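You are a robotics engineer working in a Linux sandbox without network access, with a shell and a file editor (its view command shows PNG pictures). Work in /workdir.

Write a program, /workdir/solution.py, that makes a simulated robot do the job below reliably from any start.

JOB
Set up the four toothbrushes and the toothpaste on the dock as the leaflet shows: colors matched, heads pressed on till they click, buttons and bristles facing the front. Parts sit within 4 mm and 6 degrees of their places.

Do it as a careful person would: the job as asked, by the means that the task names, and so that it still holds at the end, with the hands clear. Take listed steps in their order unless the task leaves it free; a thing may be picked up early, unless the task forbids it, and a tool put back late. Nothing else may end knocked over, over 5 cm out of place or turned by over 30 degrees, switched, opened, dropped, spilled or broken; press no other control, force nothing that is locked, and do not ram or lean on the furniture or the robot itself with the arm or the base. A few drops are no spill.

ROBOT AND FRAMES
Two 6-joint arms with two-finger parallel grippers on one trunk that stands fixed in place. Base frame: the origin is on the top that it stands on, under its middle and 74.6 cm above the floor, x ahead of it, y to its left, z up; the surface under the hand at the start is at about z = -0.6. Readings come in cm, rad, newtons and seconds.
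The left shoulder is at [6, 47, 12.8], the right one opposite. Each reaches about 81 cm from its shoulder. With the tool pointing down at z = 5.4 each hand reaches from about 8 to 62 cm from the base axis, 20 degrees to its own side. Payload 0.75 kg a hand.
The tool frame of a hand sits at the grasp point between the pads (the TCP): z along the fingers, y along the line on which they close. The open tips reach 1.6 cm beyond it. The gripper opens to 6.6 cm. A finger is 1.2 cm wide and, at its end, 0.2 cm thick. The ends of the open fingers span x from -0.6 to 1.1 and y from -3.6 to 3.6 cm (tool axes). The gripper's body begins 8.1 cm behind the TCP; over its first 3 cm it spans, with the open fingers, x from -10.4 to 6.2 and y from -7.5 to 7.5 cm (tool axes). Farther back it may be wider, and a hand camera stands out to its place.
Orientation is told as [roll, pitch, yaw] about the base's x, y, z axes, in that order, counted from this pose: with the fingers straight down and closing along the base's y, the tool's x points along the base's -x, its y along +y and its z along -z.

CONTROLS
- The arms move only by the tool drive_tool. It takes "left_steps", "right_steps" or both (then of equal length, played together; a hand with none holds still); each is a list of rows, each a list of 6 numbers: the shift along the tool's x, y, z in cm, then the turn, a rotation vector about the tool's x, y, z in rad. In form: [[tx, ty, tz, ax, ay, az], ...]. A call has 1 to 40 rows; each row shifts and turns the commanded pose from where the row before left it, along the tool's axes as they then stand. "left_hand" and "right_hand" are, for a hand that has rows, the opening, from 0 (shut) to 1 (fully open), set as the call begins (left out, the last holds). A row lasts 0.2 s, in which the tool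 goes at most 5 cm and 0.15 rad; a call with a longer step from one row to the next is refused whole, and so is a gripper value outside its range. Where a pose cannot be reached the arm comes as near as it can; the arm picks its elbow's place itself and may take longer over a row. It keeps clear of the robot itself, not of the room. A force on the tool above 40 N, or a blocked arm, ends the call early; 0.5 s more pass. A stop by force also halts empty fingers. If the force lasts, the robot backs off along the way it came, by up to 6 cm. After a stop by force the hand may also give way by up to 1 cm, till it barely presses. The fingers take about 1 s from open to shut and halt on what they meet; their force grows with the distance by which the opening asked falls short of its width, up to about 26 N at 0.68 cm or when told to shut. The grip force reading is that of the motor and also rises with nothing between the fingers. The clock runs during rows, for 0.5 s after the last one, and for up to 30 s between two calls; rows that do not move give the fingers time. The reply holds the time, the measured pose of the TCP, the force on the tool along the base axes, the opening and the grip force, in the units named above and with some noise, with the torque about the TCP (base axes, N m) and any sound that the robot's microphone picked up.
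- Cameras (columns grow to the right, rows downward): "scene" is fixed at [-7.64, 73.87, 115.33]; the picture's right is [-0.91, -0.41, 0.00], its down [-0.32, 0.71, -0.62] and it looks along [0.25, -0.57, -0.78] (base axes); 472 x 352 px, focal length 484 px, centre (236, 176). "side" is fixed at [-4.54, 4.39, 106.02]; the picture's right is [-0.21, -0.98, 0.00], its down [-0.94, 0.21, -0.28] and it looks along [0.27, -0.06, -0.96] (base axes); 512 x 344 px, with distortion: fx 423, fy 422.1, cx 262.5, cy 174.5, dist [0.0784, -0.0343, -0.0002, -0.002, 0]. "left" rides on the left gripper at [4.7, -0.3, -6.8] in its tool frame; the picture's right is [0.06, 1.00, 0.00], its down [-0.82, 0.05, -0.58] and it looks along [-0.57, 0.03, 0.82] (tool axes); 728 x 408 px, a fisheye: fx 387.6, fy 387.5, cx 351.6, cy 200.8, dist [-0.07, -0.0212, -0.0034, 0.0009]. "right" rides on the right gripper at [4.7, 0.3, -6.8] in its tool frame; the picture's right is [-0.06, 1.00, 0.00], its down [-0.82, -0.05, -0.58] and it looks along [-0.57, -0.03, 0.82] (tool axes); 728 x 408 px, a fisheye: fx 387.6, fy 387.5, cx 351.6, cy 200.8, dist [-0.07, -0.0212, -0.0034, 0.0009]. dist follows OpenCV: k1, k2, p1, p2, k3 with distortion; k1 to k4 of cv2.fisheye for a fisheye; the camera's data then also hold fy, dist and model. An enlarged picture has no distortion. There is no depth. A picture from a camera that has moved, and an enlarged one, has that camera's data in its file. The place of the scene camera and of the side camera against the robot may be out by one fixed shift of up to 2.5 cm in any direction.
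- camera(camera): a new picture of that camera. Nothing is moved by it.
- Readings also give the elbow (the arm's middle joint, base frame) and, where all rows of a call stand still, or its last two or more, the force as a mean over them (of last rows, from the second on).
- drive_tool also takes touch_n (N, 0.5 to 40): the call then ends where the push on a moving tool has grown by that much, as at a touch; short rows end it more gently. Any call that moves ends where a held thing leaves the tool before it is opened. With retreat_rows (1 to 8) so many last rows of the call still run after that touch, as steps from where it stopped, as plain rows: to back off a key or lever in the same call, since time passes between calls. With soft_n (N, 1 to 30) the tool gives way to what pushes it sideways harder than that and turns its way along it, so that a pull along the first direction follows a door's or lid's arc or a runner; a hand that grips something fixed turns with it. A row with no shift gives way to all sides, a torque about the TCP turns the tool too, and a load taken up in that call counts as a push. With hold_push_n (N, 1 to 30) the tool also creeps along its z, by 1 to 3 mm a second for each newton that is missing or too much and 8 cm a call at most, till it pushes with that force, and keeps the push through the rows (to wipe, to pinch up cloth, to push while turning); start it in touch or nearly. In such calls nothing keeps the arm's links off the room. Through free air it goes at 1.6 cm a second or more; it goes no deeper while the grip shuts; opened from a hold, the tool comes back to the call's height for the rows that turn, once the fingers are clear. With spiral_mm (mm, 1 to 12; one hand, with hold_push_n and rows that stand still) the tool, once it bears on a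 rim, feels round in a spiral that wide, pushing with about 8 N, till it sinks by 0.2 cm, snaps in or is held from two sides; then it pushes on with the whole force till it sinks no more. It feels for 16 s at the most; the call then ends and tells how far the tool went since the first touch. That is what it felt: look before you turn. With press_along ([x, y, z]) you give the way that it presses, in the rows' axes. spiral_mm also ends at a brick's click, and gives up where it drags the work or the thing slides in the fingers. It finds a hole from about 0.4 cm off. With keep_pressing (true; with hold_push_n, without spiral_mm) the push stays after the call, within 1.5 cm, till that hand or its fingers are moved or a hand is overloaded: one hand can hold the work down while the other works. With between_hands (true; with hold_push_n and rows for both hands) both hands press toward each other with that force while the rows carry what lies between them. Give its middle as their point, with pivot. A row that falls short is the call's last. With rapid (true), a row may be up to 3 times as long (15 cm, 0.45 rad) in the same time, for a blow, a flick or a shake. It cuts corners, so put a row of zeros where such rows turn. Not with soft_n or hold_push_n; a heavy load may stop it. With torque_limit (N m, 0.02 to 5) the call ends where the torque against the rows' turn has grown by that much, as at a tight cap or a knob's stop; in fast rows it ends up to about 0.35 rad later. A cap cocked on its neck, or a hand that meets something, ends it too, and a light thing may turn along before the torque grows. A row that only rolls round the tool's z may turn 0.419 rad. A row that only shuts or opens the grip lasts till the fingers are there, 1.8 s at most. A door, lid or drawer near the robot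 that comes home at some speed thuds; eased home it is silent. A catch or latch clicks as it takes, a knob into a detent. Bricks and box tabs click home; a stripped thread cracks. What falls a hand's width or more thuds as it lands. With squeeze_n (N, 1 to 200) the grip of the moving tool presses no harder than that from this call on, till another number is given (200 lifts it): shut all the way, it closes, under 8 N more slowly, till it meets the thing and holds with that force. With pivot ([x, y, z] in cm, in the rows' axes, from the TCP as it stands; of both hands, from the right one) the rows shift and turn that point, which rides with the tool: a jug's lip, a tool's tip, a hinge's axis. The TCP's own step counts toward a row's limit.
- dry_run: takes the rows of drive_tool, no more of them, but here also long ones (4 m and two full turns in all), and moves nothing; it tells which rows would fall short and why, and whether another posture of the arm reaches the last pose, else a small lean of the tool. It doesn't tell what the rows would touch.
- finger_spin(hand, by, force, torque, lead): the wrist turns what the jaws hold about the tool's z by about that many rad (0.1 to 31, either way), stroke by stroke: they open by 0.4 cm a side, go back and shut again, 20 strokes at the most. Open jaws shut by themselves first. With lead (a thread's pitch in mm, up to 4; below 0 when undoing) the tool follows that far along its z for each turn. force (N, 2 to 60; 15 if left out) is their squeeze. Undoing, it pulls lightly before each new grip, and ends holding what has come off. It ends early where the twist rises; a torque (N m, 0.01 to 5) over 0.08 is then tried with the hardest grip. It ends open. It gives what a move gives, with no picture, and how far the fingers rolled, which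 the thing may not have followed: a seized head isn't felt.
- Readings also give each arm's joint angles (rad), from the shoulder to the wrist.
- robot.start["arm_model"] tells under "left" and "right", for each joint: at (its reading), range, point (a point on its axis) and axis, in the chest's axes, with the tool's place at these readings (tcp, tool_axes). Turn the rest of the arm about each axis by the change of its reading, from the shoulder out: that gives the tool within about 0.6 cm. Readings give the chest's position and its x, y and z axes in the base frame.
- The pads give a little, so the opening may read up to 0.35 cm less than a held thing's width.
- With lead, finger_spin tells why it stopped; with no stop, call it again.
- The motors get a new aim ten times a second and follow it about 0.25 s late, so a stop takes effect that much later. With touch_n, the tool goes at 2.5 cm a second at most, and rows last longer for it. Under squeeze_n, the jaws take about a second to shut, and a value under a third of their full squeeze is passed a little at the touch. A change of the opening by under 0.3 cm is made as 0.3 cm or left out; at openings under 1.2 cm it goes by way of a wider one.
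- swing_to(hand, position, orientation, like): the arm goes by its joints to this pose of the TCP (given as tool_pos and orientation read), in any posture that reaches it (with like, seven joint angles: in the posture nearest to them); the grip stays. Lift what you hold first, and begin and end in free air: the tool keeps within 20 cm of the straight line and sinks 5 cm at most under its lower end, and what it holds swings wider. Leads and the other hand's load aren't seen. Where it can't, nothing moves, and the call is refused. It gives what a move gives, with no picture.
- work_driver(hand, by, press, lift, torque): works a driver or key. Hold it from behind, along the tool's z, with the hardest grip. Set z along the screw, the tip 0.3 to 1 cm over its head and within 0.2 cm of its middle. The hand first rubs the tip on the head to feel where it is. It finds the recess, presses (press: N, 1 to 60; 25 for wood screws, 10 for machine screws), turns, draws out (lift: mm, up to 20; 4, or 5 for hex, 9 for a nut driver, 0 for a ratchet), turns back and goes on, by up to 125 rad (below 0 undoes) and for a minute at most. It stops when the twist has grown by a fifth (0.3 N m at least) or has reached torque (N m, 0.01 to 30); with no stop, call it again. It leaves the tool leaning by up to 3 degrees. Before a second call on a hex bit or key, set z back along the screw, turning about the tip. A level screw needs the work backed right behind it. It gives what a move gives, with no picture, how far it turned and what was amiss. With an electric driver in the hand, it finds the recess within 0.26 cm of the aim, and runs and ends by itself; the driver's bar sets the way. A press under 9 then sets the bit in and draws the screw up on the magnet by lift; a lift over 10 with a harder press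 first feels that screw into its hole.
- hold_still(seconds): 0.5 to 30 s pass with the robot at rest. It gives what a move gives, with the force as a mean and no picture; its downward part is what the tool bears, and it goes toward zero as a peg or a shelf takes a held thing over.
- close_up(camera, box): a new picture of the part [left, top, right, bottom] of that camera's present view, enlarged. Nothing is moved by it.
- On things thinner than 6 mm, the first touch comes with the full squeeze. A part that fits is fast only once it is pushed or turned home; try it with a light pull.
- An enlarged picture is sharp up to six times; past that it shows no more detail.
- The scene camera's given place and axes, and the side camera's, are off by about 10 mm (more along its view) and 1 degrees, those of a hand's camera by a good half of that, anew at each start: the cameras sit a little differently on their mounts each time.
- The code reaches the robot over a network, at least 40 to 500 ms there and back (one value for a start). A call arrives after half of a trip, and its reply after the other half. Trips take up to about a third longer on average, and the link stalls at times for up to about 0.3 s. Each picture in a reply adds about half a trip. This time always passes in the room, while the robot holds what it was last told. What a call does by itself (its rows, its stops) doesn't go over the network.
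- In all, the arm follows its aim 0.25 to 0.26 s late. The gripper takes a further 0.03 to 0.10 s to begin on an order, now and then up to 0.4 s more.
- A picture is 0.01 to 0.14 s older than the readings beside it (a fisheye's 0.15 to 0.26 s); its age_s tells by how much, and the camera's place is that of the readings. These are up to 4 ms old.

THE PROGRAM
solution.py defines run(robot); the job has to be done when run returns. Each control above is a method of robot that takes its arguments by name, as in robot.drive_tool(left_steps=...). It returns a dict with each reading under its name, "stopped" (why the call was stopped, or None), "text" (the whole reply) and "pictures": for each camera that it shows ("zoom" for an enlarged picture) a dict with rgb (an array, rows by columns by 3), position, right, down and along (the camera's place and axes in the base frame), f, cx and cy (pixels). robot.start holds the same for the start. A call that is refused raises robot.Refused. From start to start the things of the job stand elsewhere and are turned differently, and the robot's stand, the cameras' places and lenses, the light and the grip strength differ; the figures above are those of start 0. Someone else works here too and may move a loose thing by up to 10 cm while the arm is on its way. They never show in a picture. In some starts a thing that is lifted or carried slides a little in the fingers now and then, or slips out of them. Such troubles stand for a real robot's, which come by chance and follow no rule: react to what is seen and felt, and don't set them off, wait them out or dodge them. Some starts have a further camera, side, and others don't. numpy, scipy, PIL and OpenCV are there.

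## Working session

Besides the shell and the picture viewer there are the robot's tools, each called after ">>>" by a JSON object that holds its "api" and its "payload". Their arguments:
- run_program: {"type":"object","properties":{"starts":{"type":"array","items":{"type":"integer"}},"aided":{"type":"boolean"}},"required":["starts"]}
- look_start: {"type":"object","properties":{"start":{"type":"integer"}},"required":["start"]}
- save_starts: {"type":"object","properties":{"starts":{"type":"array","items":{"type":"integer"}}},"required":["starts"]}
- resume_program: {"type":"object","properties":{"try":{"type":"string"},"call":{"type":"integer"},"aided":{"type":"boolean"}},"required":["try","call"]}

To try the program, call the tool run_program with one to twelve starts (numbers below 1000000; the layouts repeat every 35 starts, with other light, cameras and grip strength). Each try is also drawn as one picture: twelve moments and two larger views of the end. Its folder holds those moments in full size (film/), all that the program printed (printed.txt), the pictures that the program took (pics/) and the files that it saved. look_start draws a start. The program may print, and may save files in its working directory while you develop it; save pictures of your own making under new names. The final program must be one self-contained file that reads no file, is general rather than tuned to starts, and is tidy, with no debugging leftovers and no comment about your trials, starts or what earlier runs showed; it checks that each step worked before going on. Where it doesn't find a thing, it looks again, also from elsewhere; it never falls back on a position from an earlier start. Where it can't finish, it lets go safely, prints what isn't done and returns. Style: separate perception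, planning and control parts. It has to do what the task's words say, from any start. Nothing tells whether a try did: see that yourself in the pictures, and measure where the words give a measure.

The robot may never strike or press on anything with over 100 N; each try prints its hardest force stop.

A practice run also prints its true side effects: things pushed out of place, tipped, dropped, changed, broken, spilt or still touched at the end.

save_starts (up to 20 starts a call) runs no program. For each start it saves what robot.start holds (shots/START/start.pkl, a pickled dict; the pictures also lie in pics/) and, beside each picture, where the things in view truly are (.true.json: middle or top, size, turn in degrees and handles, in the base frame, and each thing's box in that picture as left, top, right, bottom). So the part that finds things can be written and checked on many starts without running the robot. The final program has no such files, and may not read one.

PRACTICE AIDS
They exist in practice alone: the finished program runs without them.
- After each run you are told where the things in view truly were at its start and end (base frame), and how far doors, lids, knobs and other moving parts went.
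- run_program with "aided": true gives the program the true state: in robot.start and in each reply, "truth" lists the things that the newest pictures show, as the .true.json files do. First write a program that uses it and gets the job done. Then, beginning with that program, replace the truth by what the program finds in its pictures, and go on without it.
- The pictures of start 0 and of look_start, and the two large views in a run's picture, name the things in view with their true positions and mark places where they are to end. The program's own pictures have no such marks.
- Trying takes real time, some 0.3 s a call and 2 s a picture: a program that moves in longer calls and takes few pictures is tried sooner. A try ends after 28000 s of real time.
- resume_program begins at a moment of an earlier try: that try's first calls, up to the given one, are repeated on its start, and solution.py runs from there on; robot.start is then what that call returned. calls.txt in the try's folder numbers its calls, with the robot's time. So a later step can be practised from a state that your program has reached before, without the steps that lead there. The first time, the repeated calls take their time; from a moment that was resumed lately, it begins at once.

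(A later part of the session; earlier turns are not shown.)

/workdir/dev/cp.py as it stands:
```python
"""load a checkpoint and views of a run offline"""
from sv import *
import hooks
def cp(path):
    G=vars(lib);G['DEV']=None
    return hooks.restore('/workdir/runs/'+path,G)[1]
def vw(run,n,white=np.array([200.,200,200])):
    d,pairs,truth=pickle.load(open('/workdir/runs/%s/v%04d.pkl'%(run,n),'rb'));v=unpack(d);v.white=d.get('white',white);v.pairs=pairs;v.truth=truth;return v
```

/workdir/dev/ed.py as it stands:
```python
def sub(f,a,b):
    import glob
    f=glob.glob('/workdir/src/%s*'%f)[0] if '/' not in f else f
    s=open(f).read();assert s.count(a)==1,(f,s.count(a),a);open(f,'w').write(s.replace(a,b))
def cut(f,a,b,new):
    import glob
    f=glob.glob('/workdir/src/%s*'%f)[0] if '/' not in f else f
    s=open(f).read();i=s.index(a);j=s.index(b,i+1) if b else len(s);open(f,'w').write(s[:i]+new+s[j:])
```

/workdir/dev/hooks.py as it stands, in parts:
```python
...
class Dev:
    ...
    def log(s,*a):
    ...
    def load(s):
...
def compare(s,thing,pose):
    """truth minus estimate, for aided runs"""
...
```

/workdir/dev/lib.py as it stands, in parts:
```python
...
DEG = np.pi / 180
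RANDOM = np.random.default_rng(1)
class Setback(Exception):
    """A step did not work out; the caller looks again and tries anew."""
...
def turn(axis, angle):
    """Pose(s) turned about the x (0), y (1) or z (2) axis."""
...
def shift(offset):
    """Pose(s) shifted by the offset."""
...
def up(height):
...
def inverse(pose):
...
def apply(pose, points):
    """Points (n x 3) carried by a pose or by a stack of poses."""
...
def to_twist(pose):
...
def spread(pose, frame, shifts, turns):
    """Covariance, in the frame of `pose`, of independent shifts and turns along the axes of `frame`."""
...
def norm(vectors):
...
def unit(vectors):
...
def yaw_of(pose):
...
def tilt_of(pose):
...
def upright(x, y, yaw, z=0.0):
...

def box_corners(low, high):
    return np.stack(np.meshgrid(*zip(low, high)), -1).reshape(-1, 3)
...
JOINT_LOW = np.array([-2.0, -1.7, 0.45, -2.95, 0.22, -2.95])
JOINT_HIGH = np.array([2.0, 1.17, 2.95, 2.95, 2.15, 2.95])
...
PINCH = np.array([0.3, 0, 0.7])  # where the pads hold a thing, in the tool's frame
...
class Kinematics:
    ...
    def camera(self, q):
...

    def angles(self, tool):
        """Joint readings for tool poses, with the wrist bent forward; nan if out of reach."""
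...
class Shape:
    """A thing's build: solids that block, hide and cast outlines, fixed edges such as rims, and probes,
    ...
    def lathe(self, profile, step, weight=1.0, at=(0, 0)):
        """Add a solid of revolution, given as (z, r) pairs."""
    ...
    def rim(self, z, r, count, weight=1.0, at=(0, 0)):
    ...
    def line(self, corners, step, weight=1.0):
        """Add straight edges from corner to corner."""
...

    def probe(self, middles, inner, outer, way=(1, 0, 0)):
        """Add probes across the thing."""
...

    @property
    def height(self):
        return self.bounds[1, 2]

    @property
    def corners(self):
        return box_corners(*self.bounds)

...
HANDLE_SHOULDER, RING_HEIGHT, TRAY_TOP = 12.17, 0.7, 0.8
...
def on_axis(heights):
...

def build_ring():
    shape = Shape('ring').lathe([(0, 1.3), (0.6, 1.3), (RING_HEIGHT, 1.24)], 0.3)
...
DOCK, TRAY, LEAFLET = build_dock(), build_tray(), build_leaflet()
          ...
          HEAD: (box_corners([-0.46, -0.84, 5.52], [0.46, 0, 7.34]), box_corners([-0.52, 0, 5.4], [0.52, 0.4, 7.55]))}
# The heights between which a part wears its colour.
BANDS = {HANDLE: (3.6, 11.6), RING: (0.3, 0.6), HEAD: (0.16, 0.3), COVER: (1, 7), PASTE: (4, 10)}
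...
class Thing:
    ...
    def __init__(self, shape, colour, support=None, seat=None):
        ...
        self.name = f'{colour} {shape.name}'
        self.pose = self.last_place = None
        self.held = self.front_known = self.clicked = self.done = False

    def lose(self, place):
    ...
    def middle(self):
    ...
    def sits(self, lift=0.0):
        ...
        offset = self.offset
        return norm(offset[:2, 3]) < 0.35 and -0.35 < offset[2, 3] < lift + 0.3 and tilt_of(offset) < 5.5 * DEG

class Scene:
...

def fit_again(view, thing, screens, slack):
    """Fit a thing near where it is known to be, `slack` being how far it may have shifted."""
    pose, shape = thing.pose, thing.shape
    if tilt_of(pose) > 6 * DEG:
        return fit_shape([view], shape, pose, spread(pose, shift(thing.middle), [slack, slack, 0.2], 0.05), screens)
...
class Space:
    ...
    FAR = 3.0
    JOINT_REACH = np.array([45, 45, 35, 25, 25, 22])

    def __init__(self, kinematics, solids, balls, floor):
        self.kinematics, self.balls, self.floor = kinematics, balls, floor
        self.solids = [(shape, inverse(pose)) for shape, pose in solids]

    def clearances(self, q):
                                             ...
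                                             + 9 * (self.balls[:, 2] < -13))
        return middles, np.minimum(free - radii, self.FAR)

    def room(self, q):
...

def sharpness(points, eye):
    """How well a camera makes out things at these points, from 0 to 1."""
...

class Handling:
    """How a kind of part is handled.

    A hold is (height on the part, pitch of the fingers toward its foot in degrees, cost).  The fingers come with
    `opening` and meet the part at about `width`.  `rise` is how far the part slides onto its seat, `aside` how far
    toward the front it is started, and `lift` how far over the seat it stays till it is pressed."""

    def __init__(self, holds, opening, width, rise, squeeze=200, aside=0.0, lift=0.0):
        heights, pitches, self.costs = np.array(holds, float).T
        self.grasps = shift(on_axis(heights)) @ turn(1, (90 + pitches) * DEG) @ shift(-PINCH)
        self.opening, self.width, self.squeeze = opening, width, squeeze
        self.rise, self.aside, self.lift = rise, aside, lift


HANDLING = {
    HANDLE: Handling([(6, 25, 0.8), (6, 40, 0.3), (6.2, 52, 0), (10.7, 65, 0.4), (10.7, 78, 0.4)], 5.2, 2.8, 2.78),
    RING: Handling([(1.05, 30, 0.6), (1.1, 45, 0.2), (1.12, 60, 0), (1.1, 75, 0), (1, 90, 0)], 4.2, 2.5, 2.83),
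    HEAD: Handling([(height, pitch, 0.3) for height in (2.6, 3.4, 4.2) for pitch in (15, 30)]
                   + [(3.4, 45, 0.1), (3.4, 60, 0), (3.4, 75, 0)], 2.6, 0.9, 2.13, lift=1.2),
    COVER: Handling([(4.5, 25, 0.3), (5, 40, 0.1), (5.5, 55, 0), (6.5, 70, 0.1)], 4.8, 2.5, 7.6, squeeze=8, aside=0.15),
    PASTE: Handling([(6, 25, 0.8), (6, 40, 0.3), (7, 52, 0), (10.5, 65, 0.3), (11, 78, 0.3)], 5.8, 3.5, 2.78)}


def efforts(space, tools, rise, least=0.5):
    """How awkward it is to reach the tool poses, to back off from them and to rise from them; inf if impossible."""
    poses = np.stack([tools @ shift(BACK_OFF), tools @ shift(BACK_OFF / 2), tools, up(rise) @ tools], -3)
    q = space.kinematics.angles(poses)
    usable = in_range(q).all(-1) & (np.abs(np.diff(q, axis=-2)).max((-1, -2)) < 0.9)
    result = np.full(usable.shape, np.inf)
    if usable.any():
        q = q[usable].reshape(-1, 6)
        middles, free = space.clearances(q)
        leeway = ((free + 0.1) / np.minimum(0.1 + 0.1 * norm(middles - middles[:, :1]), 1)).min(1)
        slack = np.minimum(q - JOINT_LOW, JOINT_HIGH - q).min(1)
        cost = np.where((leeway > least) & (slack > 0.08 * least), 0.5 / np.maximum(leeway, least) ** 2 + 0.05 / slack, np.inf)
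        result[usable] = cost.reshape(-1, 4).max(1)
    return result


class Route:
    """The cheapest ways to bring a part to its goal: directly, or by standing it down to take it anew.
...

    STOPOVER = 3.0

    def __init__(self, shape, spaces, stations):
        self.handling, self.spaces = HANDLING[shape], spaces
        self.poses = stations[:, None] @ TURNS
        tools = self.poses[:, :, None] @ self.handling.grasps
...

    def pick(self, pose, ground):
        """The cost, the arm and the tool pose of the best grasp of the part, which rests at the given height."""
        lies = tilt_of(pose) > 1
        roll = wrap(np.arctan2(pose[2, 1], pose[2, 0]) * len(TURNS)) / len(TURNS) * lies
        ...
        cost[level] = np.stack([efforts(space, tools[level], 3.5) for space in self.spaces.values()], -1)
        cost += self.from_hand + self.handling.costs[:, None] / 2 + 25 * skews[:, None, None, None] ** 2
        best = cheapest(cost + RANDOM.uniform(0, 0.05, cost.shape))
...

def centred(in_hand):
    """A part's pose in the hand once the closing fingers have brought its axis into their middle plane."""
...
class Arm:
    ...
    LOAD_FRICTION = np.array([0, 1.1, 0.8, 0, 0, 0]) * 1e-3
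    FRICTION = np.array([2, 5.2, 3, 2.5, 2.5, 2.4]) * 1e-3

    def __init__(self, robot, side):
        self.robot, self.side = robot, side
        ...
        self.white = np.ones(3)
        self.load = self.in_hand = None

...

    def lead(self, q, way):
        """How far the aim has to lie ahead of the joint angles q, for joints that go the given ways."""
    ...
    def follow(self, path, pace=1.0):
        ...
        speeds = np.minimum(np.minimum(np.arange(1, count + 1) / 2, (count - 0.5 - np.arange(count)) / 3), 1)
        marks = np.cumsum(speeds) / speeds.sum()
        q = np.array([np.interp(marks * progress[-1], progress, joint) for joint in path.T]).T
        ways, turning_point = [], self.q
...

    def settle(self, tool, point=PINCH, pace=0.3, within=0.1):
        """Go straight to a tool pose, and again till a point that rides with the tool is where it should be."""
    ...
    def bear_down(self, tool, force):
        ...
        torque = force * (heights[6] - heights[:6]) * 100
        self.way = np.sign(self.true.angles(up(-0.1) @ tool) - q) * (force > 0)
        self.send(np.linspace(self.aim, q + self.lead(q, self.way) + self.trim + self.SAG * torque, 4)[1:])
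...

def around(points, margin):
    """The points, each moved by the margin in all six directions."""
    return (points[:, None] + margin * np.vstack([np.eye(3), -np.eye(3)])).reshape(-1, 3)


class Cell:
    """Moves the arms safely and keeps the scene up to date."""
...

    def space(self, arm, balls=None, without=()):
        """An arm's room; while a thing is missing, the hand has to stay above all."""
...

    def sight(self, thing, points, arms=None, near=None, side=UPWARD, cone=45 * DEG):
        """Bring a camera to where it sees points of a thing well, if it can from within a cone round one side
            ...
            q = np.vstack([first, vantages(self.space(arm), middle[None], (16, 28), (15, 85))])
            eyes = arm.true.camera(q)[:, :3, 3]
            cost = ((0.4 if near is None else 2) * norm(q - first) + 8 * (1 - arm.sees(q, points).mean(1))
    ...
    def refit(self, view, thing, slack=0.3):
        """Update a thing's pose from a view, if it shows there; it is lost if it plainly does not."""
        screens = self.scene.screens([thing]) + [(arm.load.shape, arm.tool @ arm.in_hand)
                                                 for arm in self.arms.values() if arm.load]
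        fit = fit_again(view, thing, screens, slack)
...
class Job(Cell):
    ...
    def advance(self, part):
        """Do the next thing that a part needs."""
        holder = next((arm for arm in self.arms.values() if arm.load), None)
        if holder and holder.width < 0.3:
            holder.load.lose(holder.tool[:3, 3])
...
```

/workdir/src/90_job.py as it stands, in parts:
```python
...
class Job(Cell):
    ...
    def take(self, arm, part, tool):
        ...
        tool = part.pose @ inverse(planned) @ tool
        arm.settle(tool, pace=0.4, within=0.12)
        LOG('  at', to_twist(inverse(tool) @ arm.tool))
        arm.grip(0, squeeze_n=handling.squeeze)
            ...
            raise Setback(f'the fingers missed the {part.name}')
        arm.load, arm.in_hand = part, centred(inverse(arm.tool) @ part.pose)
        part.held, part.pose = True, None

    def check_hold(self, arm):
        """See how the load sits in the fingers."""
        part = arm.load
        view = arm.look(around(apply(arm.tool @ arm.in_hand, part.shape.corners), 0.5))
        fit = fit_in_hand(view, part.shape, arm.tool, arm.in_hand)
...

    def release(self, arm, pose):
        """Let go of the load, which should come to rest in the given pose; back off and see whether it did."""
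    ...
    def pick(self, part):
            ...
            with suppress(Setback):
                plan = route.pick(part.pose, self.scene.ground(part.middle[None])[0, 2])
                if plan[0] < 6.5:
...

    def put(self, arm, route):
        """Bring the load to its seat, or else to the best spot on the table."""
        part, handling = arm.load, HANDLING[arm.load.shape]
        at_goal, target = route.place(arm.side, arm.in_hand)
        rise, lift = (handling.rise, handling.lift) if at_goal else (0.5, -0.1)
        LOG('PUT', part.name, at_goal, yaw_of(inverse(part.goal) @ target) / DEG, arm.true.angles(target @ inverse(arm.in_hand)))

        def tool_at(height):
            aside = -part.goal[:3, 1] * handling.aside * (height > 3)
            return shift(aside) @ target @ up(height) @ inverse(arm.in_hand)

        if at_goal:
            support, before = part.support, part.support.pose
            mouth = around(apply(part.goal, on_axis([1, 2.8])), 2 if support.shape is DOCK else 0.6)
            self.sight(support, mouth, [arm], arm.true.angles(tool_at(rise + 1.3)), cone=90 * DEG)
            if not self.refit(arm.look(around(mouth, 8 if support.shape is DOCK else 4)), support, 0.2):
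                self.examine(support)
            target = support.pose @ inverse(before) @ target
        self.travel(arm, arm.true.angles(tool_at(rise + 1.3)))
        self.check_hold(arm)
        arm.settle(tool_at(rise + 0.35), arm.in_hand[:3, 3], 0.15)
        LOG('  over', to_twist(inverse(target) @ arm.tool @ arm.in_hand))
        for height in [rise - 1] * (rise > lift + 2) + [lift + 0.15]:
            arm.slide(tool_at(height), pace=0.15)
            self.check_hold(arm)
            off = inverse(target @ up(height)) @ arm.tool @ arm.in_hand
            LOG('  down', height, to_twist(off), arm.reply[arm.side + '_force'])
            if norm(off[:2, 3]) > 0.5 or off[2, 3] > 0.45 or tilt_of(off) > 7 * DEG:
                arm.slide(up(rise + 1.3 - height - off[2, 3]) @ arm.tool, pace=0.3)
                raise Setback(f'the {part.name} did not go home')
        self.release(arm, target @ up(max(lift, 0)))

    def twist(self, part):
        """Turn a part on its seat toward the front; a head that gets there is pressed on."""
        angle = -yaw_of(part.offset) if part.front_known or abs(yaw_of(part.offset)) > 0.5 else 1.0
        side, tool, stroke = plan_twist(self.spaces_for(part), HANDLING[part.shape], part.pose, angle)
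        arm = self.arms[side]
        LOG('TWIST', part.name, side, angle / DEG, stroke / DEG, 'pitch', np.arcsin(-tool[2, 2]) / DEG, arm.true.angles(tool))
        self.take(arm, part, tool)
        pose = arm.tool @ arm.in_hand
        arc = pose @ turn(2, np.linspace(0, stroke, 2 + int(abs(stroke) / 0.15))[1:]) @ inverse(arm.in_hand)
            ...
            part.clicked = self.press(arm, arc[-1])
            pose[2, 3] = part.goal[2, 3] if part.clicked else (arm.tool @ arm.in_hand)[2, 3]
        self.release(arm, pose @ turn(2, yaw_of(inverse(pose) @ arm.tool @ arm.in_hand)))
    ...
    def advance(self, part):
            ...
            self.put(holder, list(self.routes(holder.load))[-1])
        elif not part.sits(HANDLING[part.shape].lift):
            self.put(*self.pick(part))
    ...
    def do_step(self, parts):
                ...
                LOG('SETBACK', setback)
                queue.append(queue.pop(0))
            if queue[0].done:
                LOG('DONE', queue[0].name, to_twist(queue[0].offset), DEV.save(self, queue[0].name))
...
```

```bash
cd /workdir && cp -r src /tmp/src_before_gate && PYTHONPATH=dev python3 - <<'E'
from ed import sub,cut
# ---- shapes and models
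sub('10','''    def probe(self''','''    def mount(self, other, height):
        """Add another shape, standing on this one's axis."""
        self.cones = np.vstack([self.cones, other.cones + [0, 0, height, 0, height, 0]])
        self.boxes = np.vstack([self.boxes, other.boxes + [0, 0, height]])
        self.flanks = np.vstack([self.flanks, other.flanks + [0, 0, height, 0, 0, 0]])
        self.marks = np.vstack([self.marks, other.marks + [0, 0, height, 0, 0, 0, 0]])
        return self

    def probe(self''')
sub('15','''def build_ring():''','''def build_shaft():
    """A handle's upper end."""
    shape = Shape('shaft').lathe([(10.3, 1.395), (HANDLE_SHOULDER, 1.305)], 0.3).rim(HANDLE_SHOULDER, 1.305, 40)
    shape.lathe([(HANDLE_SHOULDER, 0.556), (12.78, 0.556)], 0.15).rim(12.78, 0.556, 32)
    return shape.lathe([(12.78, 0.24), (14.8, 0.24), (15, 0.12)], 0.1)


def build_ring():''')
sub('15','''# The heights between which''','''# What shows beneath a part as it is put on, in the frame of its support.
SEATS = {HANDLE: DOCK, PASTE: DOCK, RING: build_shaft(), HEAD: build_shaft().mount(RING, HANDLE_SHOULDER),
         COVER: Shape('brush').mount(RING, HANDLE_SHOULDER).mount(HEAD, HANDLE_SHOULDER + RING_HEIGHT)}
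# The heights between which''')
sub('15','''        self.pose = self.last_place = None
''','''        self.pose = self.last_place = None
        self.setbacks = 0
''')
sub('15','''    @property
    def goal(self):''','''    @property
    def stance(self):
        """The pose, shifted to rest on the origin."""
        return shift(-np.r_[self.middle[:2], apply(self.pose, self.shape.hull)[:, 2].min()]) @ self.pose

    @property
    def goal(self):''')
sub('15','norm(offset[:2, 3]) < 0.35 and -0.35 <','norm(offset[:2, 3]) < 0.6 and -0.45 <')
# ---- perception
cut('37','def fit_again(',None,'''def fit_again(view, thing, screens, slack, shape=None):
    """Fit a thing, or a shape that stands for it, near where it is known to be; it may have shifted by `slack`."""
    pose, shape = thing.pose, shape or thing.shape
    if tilt_of(pose) > 6 * DEG:
        return fit_shape([view], shape, pose, spread(pose, shift(thing.middle), [slack, slack, 0.2], 0.05), screens)
    pose = upright(*pose[:2, 3], yaw_of(pose), pose[2, 3])
    turns = [0.003, 0.003, slack / 15] if thing.support is None else [0.03 if shape is RING else 0.012] * 2 + [1e-4]
    return fit_shape([view], shape, pose, spread(pose, pose, [slack, slack, 0.12], turns), screens)


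def fit_in_hand(view, shape, tool, in_hand):
    """Fit a held part where it was in the hand; if that is poor, also as if it had slid and swung."""
    pinch = tool @ shift(PINCH)

    def fit_from(slide, swing, slack):
        pose = pinch @ turn(1, swing) @ shift(-PINCH) @ in_hand @ up(slide)
        return fit_shape([view], shape, pose, spread(pose, pinch, [slack, 0.06, slack], [0.025, 0.3 * slack, 0.025]))

    unmoved = fit_from(0, 0, 0.15)
    if unmoved.score > 0.78:
        return unmoved
    moved = max((fit_from(slide * shape.height, swing, 0.35) for slide in (0.07, 0, -0.07, -0.14, -0.21)
                 for swing in (-0.5, -0.25, 0, 0.25, 0.5)), key=lambda fit: fit.score * (fit.shown > 0.6 * unmoved.shown))
    return moved if moved.score > unmoved.score + 0.08 else unmoved
''')
# ---- planning
sub('50','''    def __init__(self, kinematics, solids, balls, floor):
        self.kinematics, self.balls, self.floor = kinematics, balls, floor
''','''    # Points of the hand (x, y, z), and how far the robot keeps each of them from the arm's foot.
    SHY = np.array([[0.2, 3.9, -3.4, 14.5], [0.2, -3.9, -3.4, 14.5], [-2, 0, 1.8, 12.7],
                    [-1.8, 2.3, -13.9, 18.6], [-1.8, -2.3, -13.9, 18.6]])

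    def __init__(self, kinematics, solids, balls, floor):
        self.kinematics, self.balls, self.floor = kinematics, balls, floor
''')
sub('50','''np.array([45, 45, 35, 25, 25, 22])

''','''np.array([45, 45, 35, 25, 25, 22])
''')
sub('50','''        return middles, np.minimum(free - radii, self.FAR)
''','''        shy = apply(tool, self.SHY[:, :3])
        from_foot = np.hypot(norm((shy - shoulder)[..., :2]), np.maximum(shy[..., 2] - 4, 0)) - self.SHY[:, 3]
        return np.hstack([middles, shy]), np.minimum(np.hstack([free - radii, from_foot]), self.FAR)
''')
cut('55','class Handling:','class Route:','''class Handling:
    """How a kind of part is handled.

    A hold is (height on the part, pitch of the fingers toward its foot in degrees, cost); `spare` holds may be
    taken with the hand either way up.  The fingers come with `opening` and meet the part at about `width`.
    `rise` is how far the part slides onto its seat.  At the height `gate` it has to be lined up within `play`,
    and `aside` toward the front.  It is let go `lift` over the seat."""

    def __init__(self, holds, spare, opening, width, rise, gate=None, play=0.08, squeeze=200, aside=0.0, lift=0.0):
        heights, pitches, self.costs = np.array(holds + 2 * spare, float).T
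        flips = np.pi * (np.arange(len(heights)) >= len(holds + spare))
        self.grasps = shift(on_axis(heights)) @ turn(1, (90 + pitches) * DEG) @ turn(2, flips) @ shift(-PINCH)
        self.usual = slice(len(holds))
        self.opening, self.width, self.squeeze = opening, width, squeeze
        self.rise, self.gate, self.play, self.aside, self.lift = rise, gate or rise, play, aside, lift


HANDLING = {
    HANDLE: Handling([(6, 25, 0.8), (6, 40, 0.3), (6.2, 52, 0), (10.7, 65, 0.4), (10.7, 78, 0.4)], [(6, 10, 2)],
                     opening=5.2, width=2.8, rise=2.78),
    RING: Handling([(1.05, 30, 0.6), (1.1, 45, 0.2), (1.12, 60, 0), (1.1, 75, 0), (1, 90, 0)], [],
                   opening=4.2, width=2.5, rise=2.83, gate=0.61, play=0.06),
    HEAD: Handling([(height, pitch, 0.3) for height in (2.6, 3.4, 4.2) for pitch in (15, 30)]
                   + [(3.4, 45, 0.1), (3.4, 60, 0), (3.4, 75, 0.1)], [(2.8, 0, 2), (4, 0, 2), (3.4, 22, 2), (3.4, -20, 2)],
                   opening=2.3, width=0.9, rise=2.13, play=0.04, lift=1.35),
    COVER: Handling([(4.5, 25, 0.3), (5, 40, 0.1), (5.5, 55, 0), (6.5, 70, 0.1)], [(4.5, 10, 2)],
                    opening=4.8, width=2.5, rise=7.6, squeeze=8, aside=0.15),
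    PASTE: Handling([(6, 25, 0.8), (6, 40, 0.3), (7, 52, 0), (10.5, 65, 0.3), (11, 78, 0.3)], [(6, 10, 2)],
                    opening=5.8, width=3.5, rise=2.78)}


def efforts(space, tools, rise):
    """How awkward it is to reach the tool poses, to back off from them and to rise from them; inf if impossible."""
    poses = np.stack([tools @ shift(BACK_OFF), tools @ shift(BACK_OFF / 2), tools, up(rise) @ tools], -3)
    q = space.kinematics.angles(poses)
    usable = in_range(q).all(-1) & (np.abs(np.diff(q, axis=-2)).max((-1, -2), initial=0) < 0.9)
    result = np.full(usable.shape, np.inf)
    if usable.any():
        q = q[usable].reshape(-1, 6)
        free = space.clearances(q)[1] + 0.15
        free[:, :len(space.balls)] /= np.clip(0.37 - 0.12 * space.balls[:, 2], 0.2, 1)  # the fingertips need least room
        leeway, slack = free.min(1), np.minimum(q - JOINT_LOW, JOINT_HIGH - q).min(1)
        cost = np.where((leeway > 0.25) & (slack > 0.02), 0.5 / np.maximum(leeway, 0.25) ** 2 + 0.05 / slack, np.inf)
        result[usable] = cost.reshape(-1, 4).max(1)
    return result


def whim(part, shape):
    """Random costs that grow with a part's setbacks, so that a failed way is not taken again and again."""
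    return RANDOM.uniform(0, 0.05 + 0.5 * min(part.setbacks, 4), shape)


''')
cut('55','    STOPOVER = 3.0','        self.poses =','''    STOPOVER, DETOUR = 3.0, 10.0

    def __init__(self, shape, spaces, stations):
        self.handling, self.spaces = HANDLING[shape], spaces
''')
sub('55','''    def pick(self, pose, ground):
        """The cost, the arm and the tool pose of the best grasp of the part, which rests at the given height."""
''','''    def grasps(self, pose, ground):
        """Tool poses for the part in a pose, resting at the given height, and the route's cost by each with each arm."""
''')
cut('55','        cost += self.from_hand + self.handling.costs','def centred','''        cost += np.minimum(self.from_hand, self.DETOUR) + self.handling.costs[:, None] / 2
        return tools, cost + 25 * skews[:, None, None, None] ** 2

    def pick(self, part, ground):
        """The cost, the arm and the tool pose of the best grasp."""
        tools, cost = self.grasps(part.pose, ground)
        best = cheapest(cost + whim(part, cost.shape))
        return cost[best], list(self.spaces)[best[3]], tools[best[:3]]

    def place(self, side, in_hand, stance):
        """Whether the best place for the part that an arm holds is its goal, and the part's pose there.

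        A part that cannot be stood up from this grasp is laid down in its former stance, but handier."""
        space = self.spaces[side]
        cost = self.from_station + efforts(space, self.poses @ inverse(in_hand), self.handling.rise + 1.5)
        if cost.min() < self.DETOUR + self.STOPOVER:
            best = cheapest(cost)
            return best[0] == 0, self.poses[best]
        poses = self.poses[1:, ::4] @ stance
        cost = efforts(space, up(0.2) @ poses @ inverse(in_hand), 2)
        usable = np.isfinite(cost)
        cost[usable] += [min(self.grasps(pose, 0)[1].min(), 99) for pose in poses[usable]]
        return False, poses[cheapest(cost)]


def plan_twist(spaces, part, angle):
    """The arm and tool pose with which to turn a standing part by an angle, and how much of it this grasp can do."""
    handling = HANDLING[part.shape]
    tools = part.pose @ TURNS[:, None] @ handling.grasps[handling.usual]
    effort = np.stack([efforts(space, tools, -handling.lift) for space in spaces.values()], -1)
    effort += handling.costs[handling.usual, None]
    step = 2 * np.pi / len(TURNS)
    strokes = np.minimum(np.arange(1, abs(angle) // step + 2) * step, abs(angle))
    worst = np.maximum.accumulate([np.roll(effort, -index * int(np.sign(angle)), 0) for index in range(len(strokes) + 1)])
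    rest = abs(angle) - strokes
    best = cheapest(worst[1:] + (1.5 * (rest > 0) + 2 * rest)[:, None, None, None] + whim(part, effort.shape))
    return list(spaces)[best[3]], tools[best[1:3]], np.sign(angle) * strokes[best[0]]


''')
# ---- control
sub('70','''2.5, 2.5, 2.4]) * 1e-3
''','''2.5, 2.5, 2.4]) * 1e-3
    EASE = np.array([4, 1, 2, 8, 8, 0]) * 1e-3  # how much each joint is used for fine moves
''')
sub('70','self.load = self.in_hand = None','self.load = self.in_hand = self.stance = None')
sub('70','''    def lead(self''','''    @property
    def load_pose(self):
        return self.tool @ self.in_hand

    def lead(self''')
sub('70','''        marks = np.cumsum(speeds) / speeds.sum()
''','''        marks = np.r_[np.cumsum(speeds) / speeds.sum(), 1]
''')
cut('70','    def settle(self','        self.way = np.sign(self.true.angles(up(-0.1)','''    def creep(self, step, rows=1):
        """Turn some joints a little, rather too little than too much; friction keeps the others where they are."""
        way = np.where(step == 0, self.way, np.sign(step))
        aim = self.aim + step + 0.65 * (self.lead(self.q, way) - self.lead(self.q, self.way))
        self.way = way
        self.send(np.vstack([np.linspace(self.aim, aim, rows + 1)[1:], aim]))

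    def nudge(self, point, goal, within):
        """Bring a point that rides with the tool to a goal close by, `within` being given along each axis."""
        for _ in range(7):
            miss = (goal - apply(self.tool, point[None])[0]) / within
            if norm(miss) < 1:
                break
            levers = self.true.levers(self.q, point) / within * self.EASE[:, None]
            shares = levers @ np.linalg.solve(levers.T @ levers + 0.1 * np.eye(3), miss)
            self.creep(np.clip(shares, -2, 2) * self.EASE * (np.abs(shares) * norm(levers) > 0.3))
            LOG('    nudge', miss * within, goal - apply(self.tool, point[None])[0])

    def sink(self, depth):
        """Lower the hand by the shoulder alone, so that it keeps its line."""
        floor = self.tool[2, 3] - depth
        for _ in range(2):
            if self.tool[2, 3] > floor + 0.1:
                self.creep(np.eye(6)[1] * (floor - self.tool[2, 3]) / self.true.levers(self.q, PINCH)[1, 2], 4)

    def bear_down(self, tool, force):
        """Aim so that the hand, held in this pose, presses straight down with the force (N)."""
        q = self.true.angles(tool)
        torque = -force * self.true.levers(q, np.zeros(3))[:, 2] / 100
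''')
sub('05','''    def angles(self''','''    def levers(self, q, point):
        """How a point that rides with the tool moves with each joint, in cm per rad."""
        places = apply(self.tool(q + np.vstack([np.eye(6), np.zeros(6)]) * 1e-4), point[None])[:, 0]
        return (places[:6] - places[6]) / 1e-4

    def angles(self''')
sub('80','''[(arm.load.shape, arm.tool @ arm.in_hand)
                                                 for arm in self.arms.values() if arm.load]''','[(arm.load.shape, arm.load_pose) for arm in self.arms.values() if arm.load]')
# ---- job
sub('90','''        arm.settle(tool, pace=0.4, within=0.12)
''','''        arm.slide(tool, pace=0.4)
        arm.nudge(PINCH, apply(tool, PINCH[None])[0], np.array([0.1, 0.1, 0.15]))
''')
sub('90','''        arm.load, arm.in_hand = part, centred(inverse(arm.tool) @ part.pose)
''','''        arm.load, arm.stance, arm.in_hand = part, part.stance, centred(inverse(arm.tool) @ part.pose)
''')
cut('90','    def check_hold','    def release','''    def check_hold(self, arm, points=np.zeros((0, 3))):
        """See how the load sits in the fingers; return the view, which also shows the points."""
        part = arm.load
        for margin in (0.5, 3):
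            if arm.width < 0.3:
                raise Setback(f'the {part.name} has slipped out')
            view = arm.look(np.vstack([around(apply(arm.load_pose, part.shape.corners), margin), points]))
            fit = fit_in_hand(view, part.shape, arm.tool, arm.in_hand)
            LOG('  hold', fit.score, fit.shown, arm.width, to_twist(inverse(arm.tool @ shift(PINCH)) @ fit.pose @ inverse(arm.in_hand) @ shift(PINCH)), DEV.compare(part, fit.pose))
            SHOW('hold', view, (part.shape, fit.pose))
            if fit.score > (0.5 if margin < 1 else 0.4) and fit.shown > 0.1:
                arm.in_hand = inverse(arm.tool) @ fit.pose
                return view
        raise Setback(f'the {part.name} does not sit well in the fingers')

    def check_seat(self, arm):
        """See the load and its seat in one picture, so that the arm's errors drop out between them."""
        part = arm.load
        view = self.check_hold(arm, around(apply(part.goal, on_axis([-0.5, HANDLING[part.shape].rise])), 2))
        stack = [other for other in self.scene.parts if other.support is part.support and other.shape is not HANDLE]
        screens = self.scene.screens(stack + [part.support]) + [(part.shape, arm.load_pose)]
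        fit = fit_again(view, part.support, screens, 0.2, SEATS[part.shape])
        LOG('  seat', fit.score, fit.shown, ((fit.pose - part.support.pose) @ part.seat @ up(HANDLING[part.shape].gate))[:3, 3], 'tilt %.1f' % (tilt_of(fit.pose) / DEG))
        SHOW('hold', view, (part.shape, None), (SEATS[part.shape], fit.pose))
        if fit.good(0.03):
            part.support.pose = fit.pose
        return fit.good(0.03)

''')
sub('90','route.pick(part.pose, ','route.pick(part, ')
cut('90','    def put(self','    def twist','''    def put(self, arm, route):
        """Bring the load to its seat, or else to the best spot on the table."""
        part, handling = arm.load, HANDLING[arm.load.shape]
        at_goal, target = route.place(arm.side, arm.in_hand, arm.stance)
        LOG('PUT', part.name, at_goal, yaw_of(inverse(part.goal) @ target) / DEG, arm.true.angles(target @ inverse(arm.in_hand)))
        self.travel(arm, arm.true.angles(up(handling.rise * at_goal + 1.4) @ target @ inverse(arm.in_hand)))
        if at_goal:
            target = self.seat(arm, turn(2, yaw_of(target)))
        else:
            self.check_hold(arm)
            for height in (0.7, 0.05):
                arm.slide(up(height) @ target @ inverse(arm.in_hand), pace=0.15)
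        self.release(arm, target)

    def seat(self, arm, attitude):
        """Lower the load onto its seat; return its pose there."""
        part, handling = arm.load, HANDLING[arm.load.shape]

        def place(height):
            return apply(part.goal, np.array([[0, -handling.aside * (height > 3), height]]))[0]

        def lower(height):
            arm.slide(shift(place(height)) @ attitude @ inverse(arm.in_hand), pace=0.15)

        def height_now():
            self.check_hold(arm)
            LOG('  down', to_twist(inverse(shift(place(0)) @ attitude) @ arm.load_pose), arm.reply[arm.side + '_force'])
            return (arm.load_pose - part.goal)[2, 3]

        if not self.check_seat(arm):
            self.examine(part.support)
            self.travel(arm, arm.true.angles(shift(place(handling.rise + 1.4)) @ attitude @ inverse(arm.in_hand)))
        for attempt in range(4):
            lower(handling.gate + 0.35)
            scatter = 0.04 * min(attempt + part.setbacks, 4) * unit(RANDOM.normal(size=3) * [1, 1, 0])
            self.line_up(arm, lambda: place(handling.gate) + scatter)
            arm.sink((arm.load_pose - part.goal)[2, 3] - handling.gate + 0.45)
            if height_now() < handling.gate - 0.2:
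                lower(handling.lift + 0.05)
                if height_now() < handling.lift + 0.45:
                    return shift(place(handling.lift)) @ attitude
                break
            arm.slide(up(0.8) @ arm.tool, pace=0.3)
        arm.slide(up(handling.rise + 1.4 - (arm.load_pose - part.goal)[2, 3]) @ arm.tool, pace=0.3)
        raise Setback(f'the {part.name} did not go home')

    def line_up(self, arm, gate):
        """Nudge the load till it is seen that its foot will sink through the point that `gate` tells."""
        play = HANDLING[arm.load.shape].play
        for _ in range(3):
            self.check_seat(arm)
            foot = arm.load_pose[:3, 3]
            way = arm.true.levers(arm.q, arm.in_hand[:3, 3])[1]
            goal = gate() + way / way[2] * np.clip((foot - gate())[2], 0.25, 0.45)
            LOG('  over', foot - gate(), goal - foot)
            if norm((goal - foot) / [play, play, 0.25]) < 1:
                break
            arm.nudge(arm.in_hand[:3, 3], goal, np.array([0.6 * play, 0.6 * play, 0.15]))

''')
sub('90','plan_twist(self.spaces_for(part), HANDLING[part.shape], part.pose, angle)','plan_twist(self.spaces_for(part), part, angle)')
sub('90','''                queue.append(queue.pop(0))
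''','''                queue[0].setbacks += 1
                queue.append(queue.pop(0))
''')
sub('90','part.sits(HANDLING[part.shape].lift)','part.sits(1.15 * HANDLING[part.shape].lift)')
s=open('src/90_job.py').read().replace('(arm.tool @ arm.in_hand)','arm.load_pose').replace('arm.tool @ arm.in_hand','arm.load_pose');open('src/90_job.py','w').write(s)
E
python3 dev/build.py e_step && cat > dev/t.py <<'E'
from cp import *
for f in ('023_start5/cp0474.pkl',sorted(glob.glob('/workdir/runs/023_start28/cp*'))[-1][14:]):
    c=cp(f)
    for p in c.scene.parts:
        p.setbacks=0
        if p.done or p.pose is None or p.shape not in(HEAD,): continue
        for route in c.routes(p):
            t=time.time()
            try:
                cost,side,tool=route.pick(p,c.scene.ground(p.middle[None])[0,2]);ih=centred(inverse(tool)@p.pose)
                print(p.name,p.middle,len(route.poses),round(cost,2),side,'pitch %.0f'%np.degrees(np.arctan2(-ih[2,2],-ih[0,2])),c.arms[side].true.angles(tool),end=' ')
                g,T=route.place(side,ih,p.stance);print(g,T[:3,3],T[:3,2],round(time.time()-t,1))
            except Setback as e: print(p.name,e)
E
python3 dev/t.py
```

```text
blue head [ 23.688 -23.415   1.799] 1 3.3 right pitch 15 [ 0.995  0.193  2.095 -0.065  1.089 -0.446] True [17.19   2.642 14.488] [0. 0. 1.] 0.1
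blue head [ 23.688 -23.415   1.799] 5 3.3 right pitch 15 [ 0.995  0.193  2.095 -0.065  1.089 -0.446] True [17.19   2.642 14.488] [0. 0. 1.] 0.1
pink head [ 21.799 -43.024   1.382] 1 9.56 right pitch -21 [ 0.311 -0.216  2.612 -0.012  0.89   2.709] True [23.041  3.908 14.431] [-0.002  0.005  1.   ] 0.0
pink head [ 21.799 -43.024   1.382] 5 9.56 right pitch -21 [ 0.311 -0.216  2.612 -0.012  0.89   2.709] True [23.041  3.908 14.431] [-0.002  0.005  1.   ] 0.0
blue head [ 20.382 -25.227   1.623] 1 3.93 right pitch 15 [ 1.162  0.084  2.276 -0.294  0.967 -0.687] True [36.594 13.411 14.33 ] [0.007 0.003 1.   ] 0.0
blue head [ 20.382 -25.227   1.623] 5 3.93 right pitch 15 [ 1.162  0.084  2.276 -0.294  0.967 -0.687] True [36.594 13.411 14.33 ] [0.007 0.003 1.   ] 0.1
pink head [ 19.079 -35.063   4.83 ] 1 3.51 right pitch 45 [ 1.272  0.094  2.382 -0.468  1.327  2.723] True [35.43   7.522 14.374] [ 0.005 -0.002  1.   ] 0.1
pink head [ 19.079 -35.063   4.83 ] 5 3.51 right pitch 45 [ 1.272  0.094  2.382 -0.468  1.327  2.723] True [35.43   7.522 14.374] [ 0.005 -0.002  1.   ] 0.1
```

```bash
cd /workdir && echo "2200,7" > dev/limit.txt && cat > dev/t.py <<'E'
from cp import *
f=sorted(glob.glob('/workdir/runs/023_start31/cp*'))[-1][14:];c=cp(f)
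side=[l for l in open('/workdir/runs/023_start31/log.txt') if 'PICK' in l][2].split()[7];arm=c.arms[side]
ih=None;ims=[]
for n in (251,255,259,263):
    v=vw('023_start31',n);tool=v.pose@inverse(arm.true.mount)
    if ih is None: ih=inverse(tool)@v.pairs[0][1]
    t=time.time();fit=fit_in_hand(v,HANDLE,tool,ih);print(fit.score,fit.shown,to_twist(inverse(tool@ih)@fit.pose),time.time()-t);ih=inverse(tool)@fit.pose
    ims.append(cv2.resize(draw(v,HANDLE,fit.pose),(400,400)))
cv2.imwrite('/workdir/view/a.png',np.hstack(ims))
E
python3 dev/t.py
```

```text
0.7803467120568419 0.4132415592274842 [ 0.493 -0.169 -2.027 -0.026 -0.081 -0.003] 0.24814271926879883
0.8615773787919645 0.43413954458326826 [-2.1    0.578  0.385  0.071  0.253  0.011] 0.27541017532348633
0.9147768955646225 0.49103603389894823 [-1.775  0.843  0.242  0.104  0.214  0.009] 0.2648754119873047
0.9004080197824277 0.48065238805213384 [ 0.065  0.18   0.024  0.018 -0.016 -0.   ] 0.009162664413452148
```

View /workdir/view/a.png

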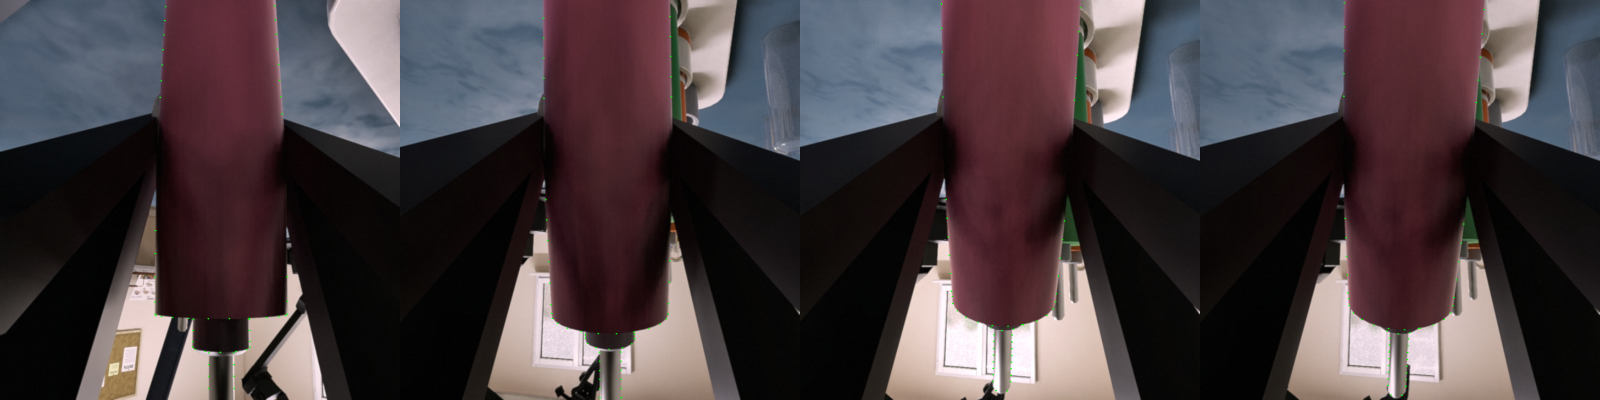

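```bash
cd /workdir && PYTHONPATH=dev python3 - <<'E'
from ed import sub,cut
cut('37','def fit_again(','    if tilt_of(pose) > 6','''def fit_again(view, thing, screens, slack):
    """Fit a thing near where it is known to be, `slack` being how far it may have shifted."""
    pose, shape = thing.pose, thing.shape
''')
sub('50','''def sharpness(''','''def stand_offs(space, q):
    """Random postures near q, with room round the arm, that keep a load nearly as upright."""
    count = 900
    moves = shift(RANDOM.normal([0, 0, 1], [10, 10, 3], (count, 3)) * RANDOM.uniform(0.3, 1.1, (count, 1)))
    q = space.kinematics.angles(moves @ space.kinematics.tool(q) @ turn(1, RANDOM.uniform(-0.15, 0.15, count)))
    return q[space.room(q) > 1.5]


def sharpness(''')
cut('80','    def sight(self','            eyes = arm','''    def sight(self, thing, points, side=UPWARD, cone=45 * DEG, near=None):
        """Bring a camera to where it sees points of a thing well, if it can from within a cone round one side;
        return its arm.  A hand with a load does this itself, and close to the posture `near`."""
        middle, screens, options = points.mean(0), self.scene.screens([thing]), []
        for arm in [self.holder] if self.holder else self.arms.values():
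            first, space = arm.q if near is None else near, self.space(arm)
            q = np.vstack([first, vantages(space, middle[None], (16, 28), (15, 85)) if near is None else stand_offs(space, near)])
''')
sub('80','''    def space(self''','''    @property
    def holder(self):
        return next((arm for arm in self.arms.values() if arm.load), None)

    def space(self''')
sub('90',"        holder = next((arm for arm in self.arms.values() if arm.load), None)\n","        holder = self.holder\n")
cut('90','    def check_seat','    def release','''    def check_seat(self, arm, slack):
        """See the load and as much as shows of its seat in one picture, so that the arm's errors drop out."""
        part, support = arm.load, arm.load.support
        view = self.check_hold(arm, around(part.mouth, 5 if support.shape is DOCK else 0.6))
        stack = [other for other in self.scene.parts if other.support is support and support.shape is HANDLE]
        screens = self.scene.screens(stack + [support]) + [(part.shape, arm.load_pose)]
        doubt = spread(support.pose, shift(part.mouth.mean(0)), slack, [0.004, 0.004, slack / 15])
        fit = fit_shape([view], SEATS[part.shape], support.pose, doubt, screens)
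        LOG('  seat', fit.score, fit.shown, ((fit.pose - part.support.pose) @ part.seat @ up(HANDLING[part.shape].gate))[:3, 3], 'tilt %.1f' % (tilt_of(fit.pose) / DEG), 'eye', view.eye - part.goal[:3, 3])
        SHOW('hold', view, (part.shape, None), (SEATS[part.shape], fit.pose))
        if fit.good(0.08):
            support.pose = fit.pose
        return fit.good(0.08)

''')
sub('15','''    @property
    def offset(self):''','''    @property
    def mouth(self):
        """Points round the place where the part goes onto its support."""
        return around(apply(self.goal, on_axis(MOUTHS[self.shape])), 1.4)

    @property
    def offset(self):''')
sub('15','# What shows beneath a part as it is put on, in the frame of its support.','# What shows beneath a part as it is put on: a shape in its support\'s frame, and the heights over its seat that matter.')
sub('15','# The heights between which','MOUTHS = {HANDLE: [2.8], PASTE: [2.8], RING: [0.8, 1.5], HEAD: [0.3, 1.5], COVER: [2, 6]}\n# The heights between which')
cut('80','def around(','class Cell','')
sub('00','def box_corners','''def around(points, margin):
    """The points, each moved by the margin in all six directions."""
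    return (points[:, None] + margin * np.vstack([np.eye(3), -np.eye(3)])).reshape(-1, 3)


def box_corners''')
sub('90','''        self.travel(arm, arm.true.angles(up(handling.rise * at_goal + 1.4) @ target @ inverse(arm.in_hand)))
''','')
sub('90','''        else:
            self.check_hold(arm)
''','''        else:
            self.travel(arm, arm.true.angles(up(1.8) @ target @ inverse(arm.in_hand)))
            self.check_hold(arm)
''')
sub('90','''        part, handling = arm.load, HANDLING[arm.load.shape]
        at_goal''','''        at_goal''')
sub('90',"LOG('PUT', part.name, at_goal, yaw_of(inverse(part.goal) @ target) / DEG,","LOG('PUT', arm.load.name, at_goal, yaw_of(inverse(arm.load.goal) @ target) / DEG, 'hold', (inverse(arm.in_hand) @ shift(PINCH))[2, 3], 'flipped' * int(arm.in_hand[0, 2] > 0), np.arcsin(-arm.in_hand[2, 2]) / DEG,")
cut('90','        if not self.check_seat(arm):','            self.line_up','''        def hover():
            return arm.true.angles(shift(place(handling.rise + 1.4)) @ attitude @ inverse(arm.in_hand))

        self.sight(part.support, part.mouth, cone=np.pi, near=hover())
        if not self.check_seat(arm, 0.25):
            self.examine(part.support)
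        self.travel(arm, hover())
        self.check_hold(arm)
        for attempt in range(5):
            lower(handling.gate + 0.35)
            # The camera is least sure of distances, so further tries are spread along its line of sight.
            ahead = unit((arm.load_pose - arm.true.camera(arm.q))[:3, 3] * [1, 1, 0])
            scatter = ahead * (0, 0.14, -0.14, 0.28, -0.28)[attempt] + RANDOM.normal(0, 0.1, 3) * [1, 1, 0] * (part.setbacks > 0)
''')
sub('90','''            self.check_seat(arm)
''','''            self.check_seat(arm, 0.1)
''')
cut('55','    A hold is (height','    `rise` is','''    A hold is (height on the part, pitch of the fingers toward its foot in degrees, cost), with the camera on the
    side of the foot or, if `flipped`, of the top.  The fingers come with `opening` and meet the part at about `width`.
''')
cut('55','    def __init__(self, holds','        self.grasps =','''    def __init__(self, holds, flipped, opening, width, rise, gate=None, play=0.08, squeeze=200, aside=0.0, lift=0.0):
        heights, pitches, self.costs = np.array(holds + flipped, float).T
        flips = np.pi * (np.arange(len(heights)) >= len(holds))
''')
sub('55','slice(len(holds))','(flips == 0) & (pitches > 10)')
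sub('55','''(10.7, 78, 0.4)], [(6, 10, 2)],
                     opening''','''(10.7, 78, 0.4)],
                     [(6, 20, 2)], opening''')
cut('55','    HEAD: Handling(','                   opening=2.3','''    HEAD: Handling([(2.5, 15, 0.4), (2.5, 30, 0.3), (3.4, 22, 0.6), (4.2, 22, 0.9), (3, 0, 2), (3.4, -20, 2),
                    (3.4, 45, 0.1), (3.4, 60, 0), (3.4, 75, 0)],
                   [(2.6, 20, 0.4), (3.4, 10, 0.3), (3.4, 28, 0.4), (4.2, 20, 0.4), (3.4, -15, 2)],
''')
E
python3 dev/build.py e_step; grep -n "self.sight(" src/*.py | cut -c1-170
```

```text
src/80_job.py:206:            arm = self.sight(thing, thing.corners, side=side, cone=cone)
src/80_job.py:228:            arm = self.sight(cover, cover.corners, side=sign * cover.pose[:3, 2] + 0.9 * UPWARD, cone=10 * DEG)
src/80_job.py:244:            arm = self.sight(part, around(apply(part.pose, FRONTS[shape][0]), 0.8), side=side, cone=cone)
src/90_job.py:136:        self.sight(part.support, part.mouth, cone=np.pi, near=hover())
```

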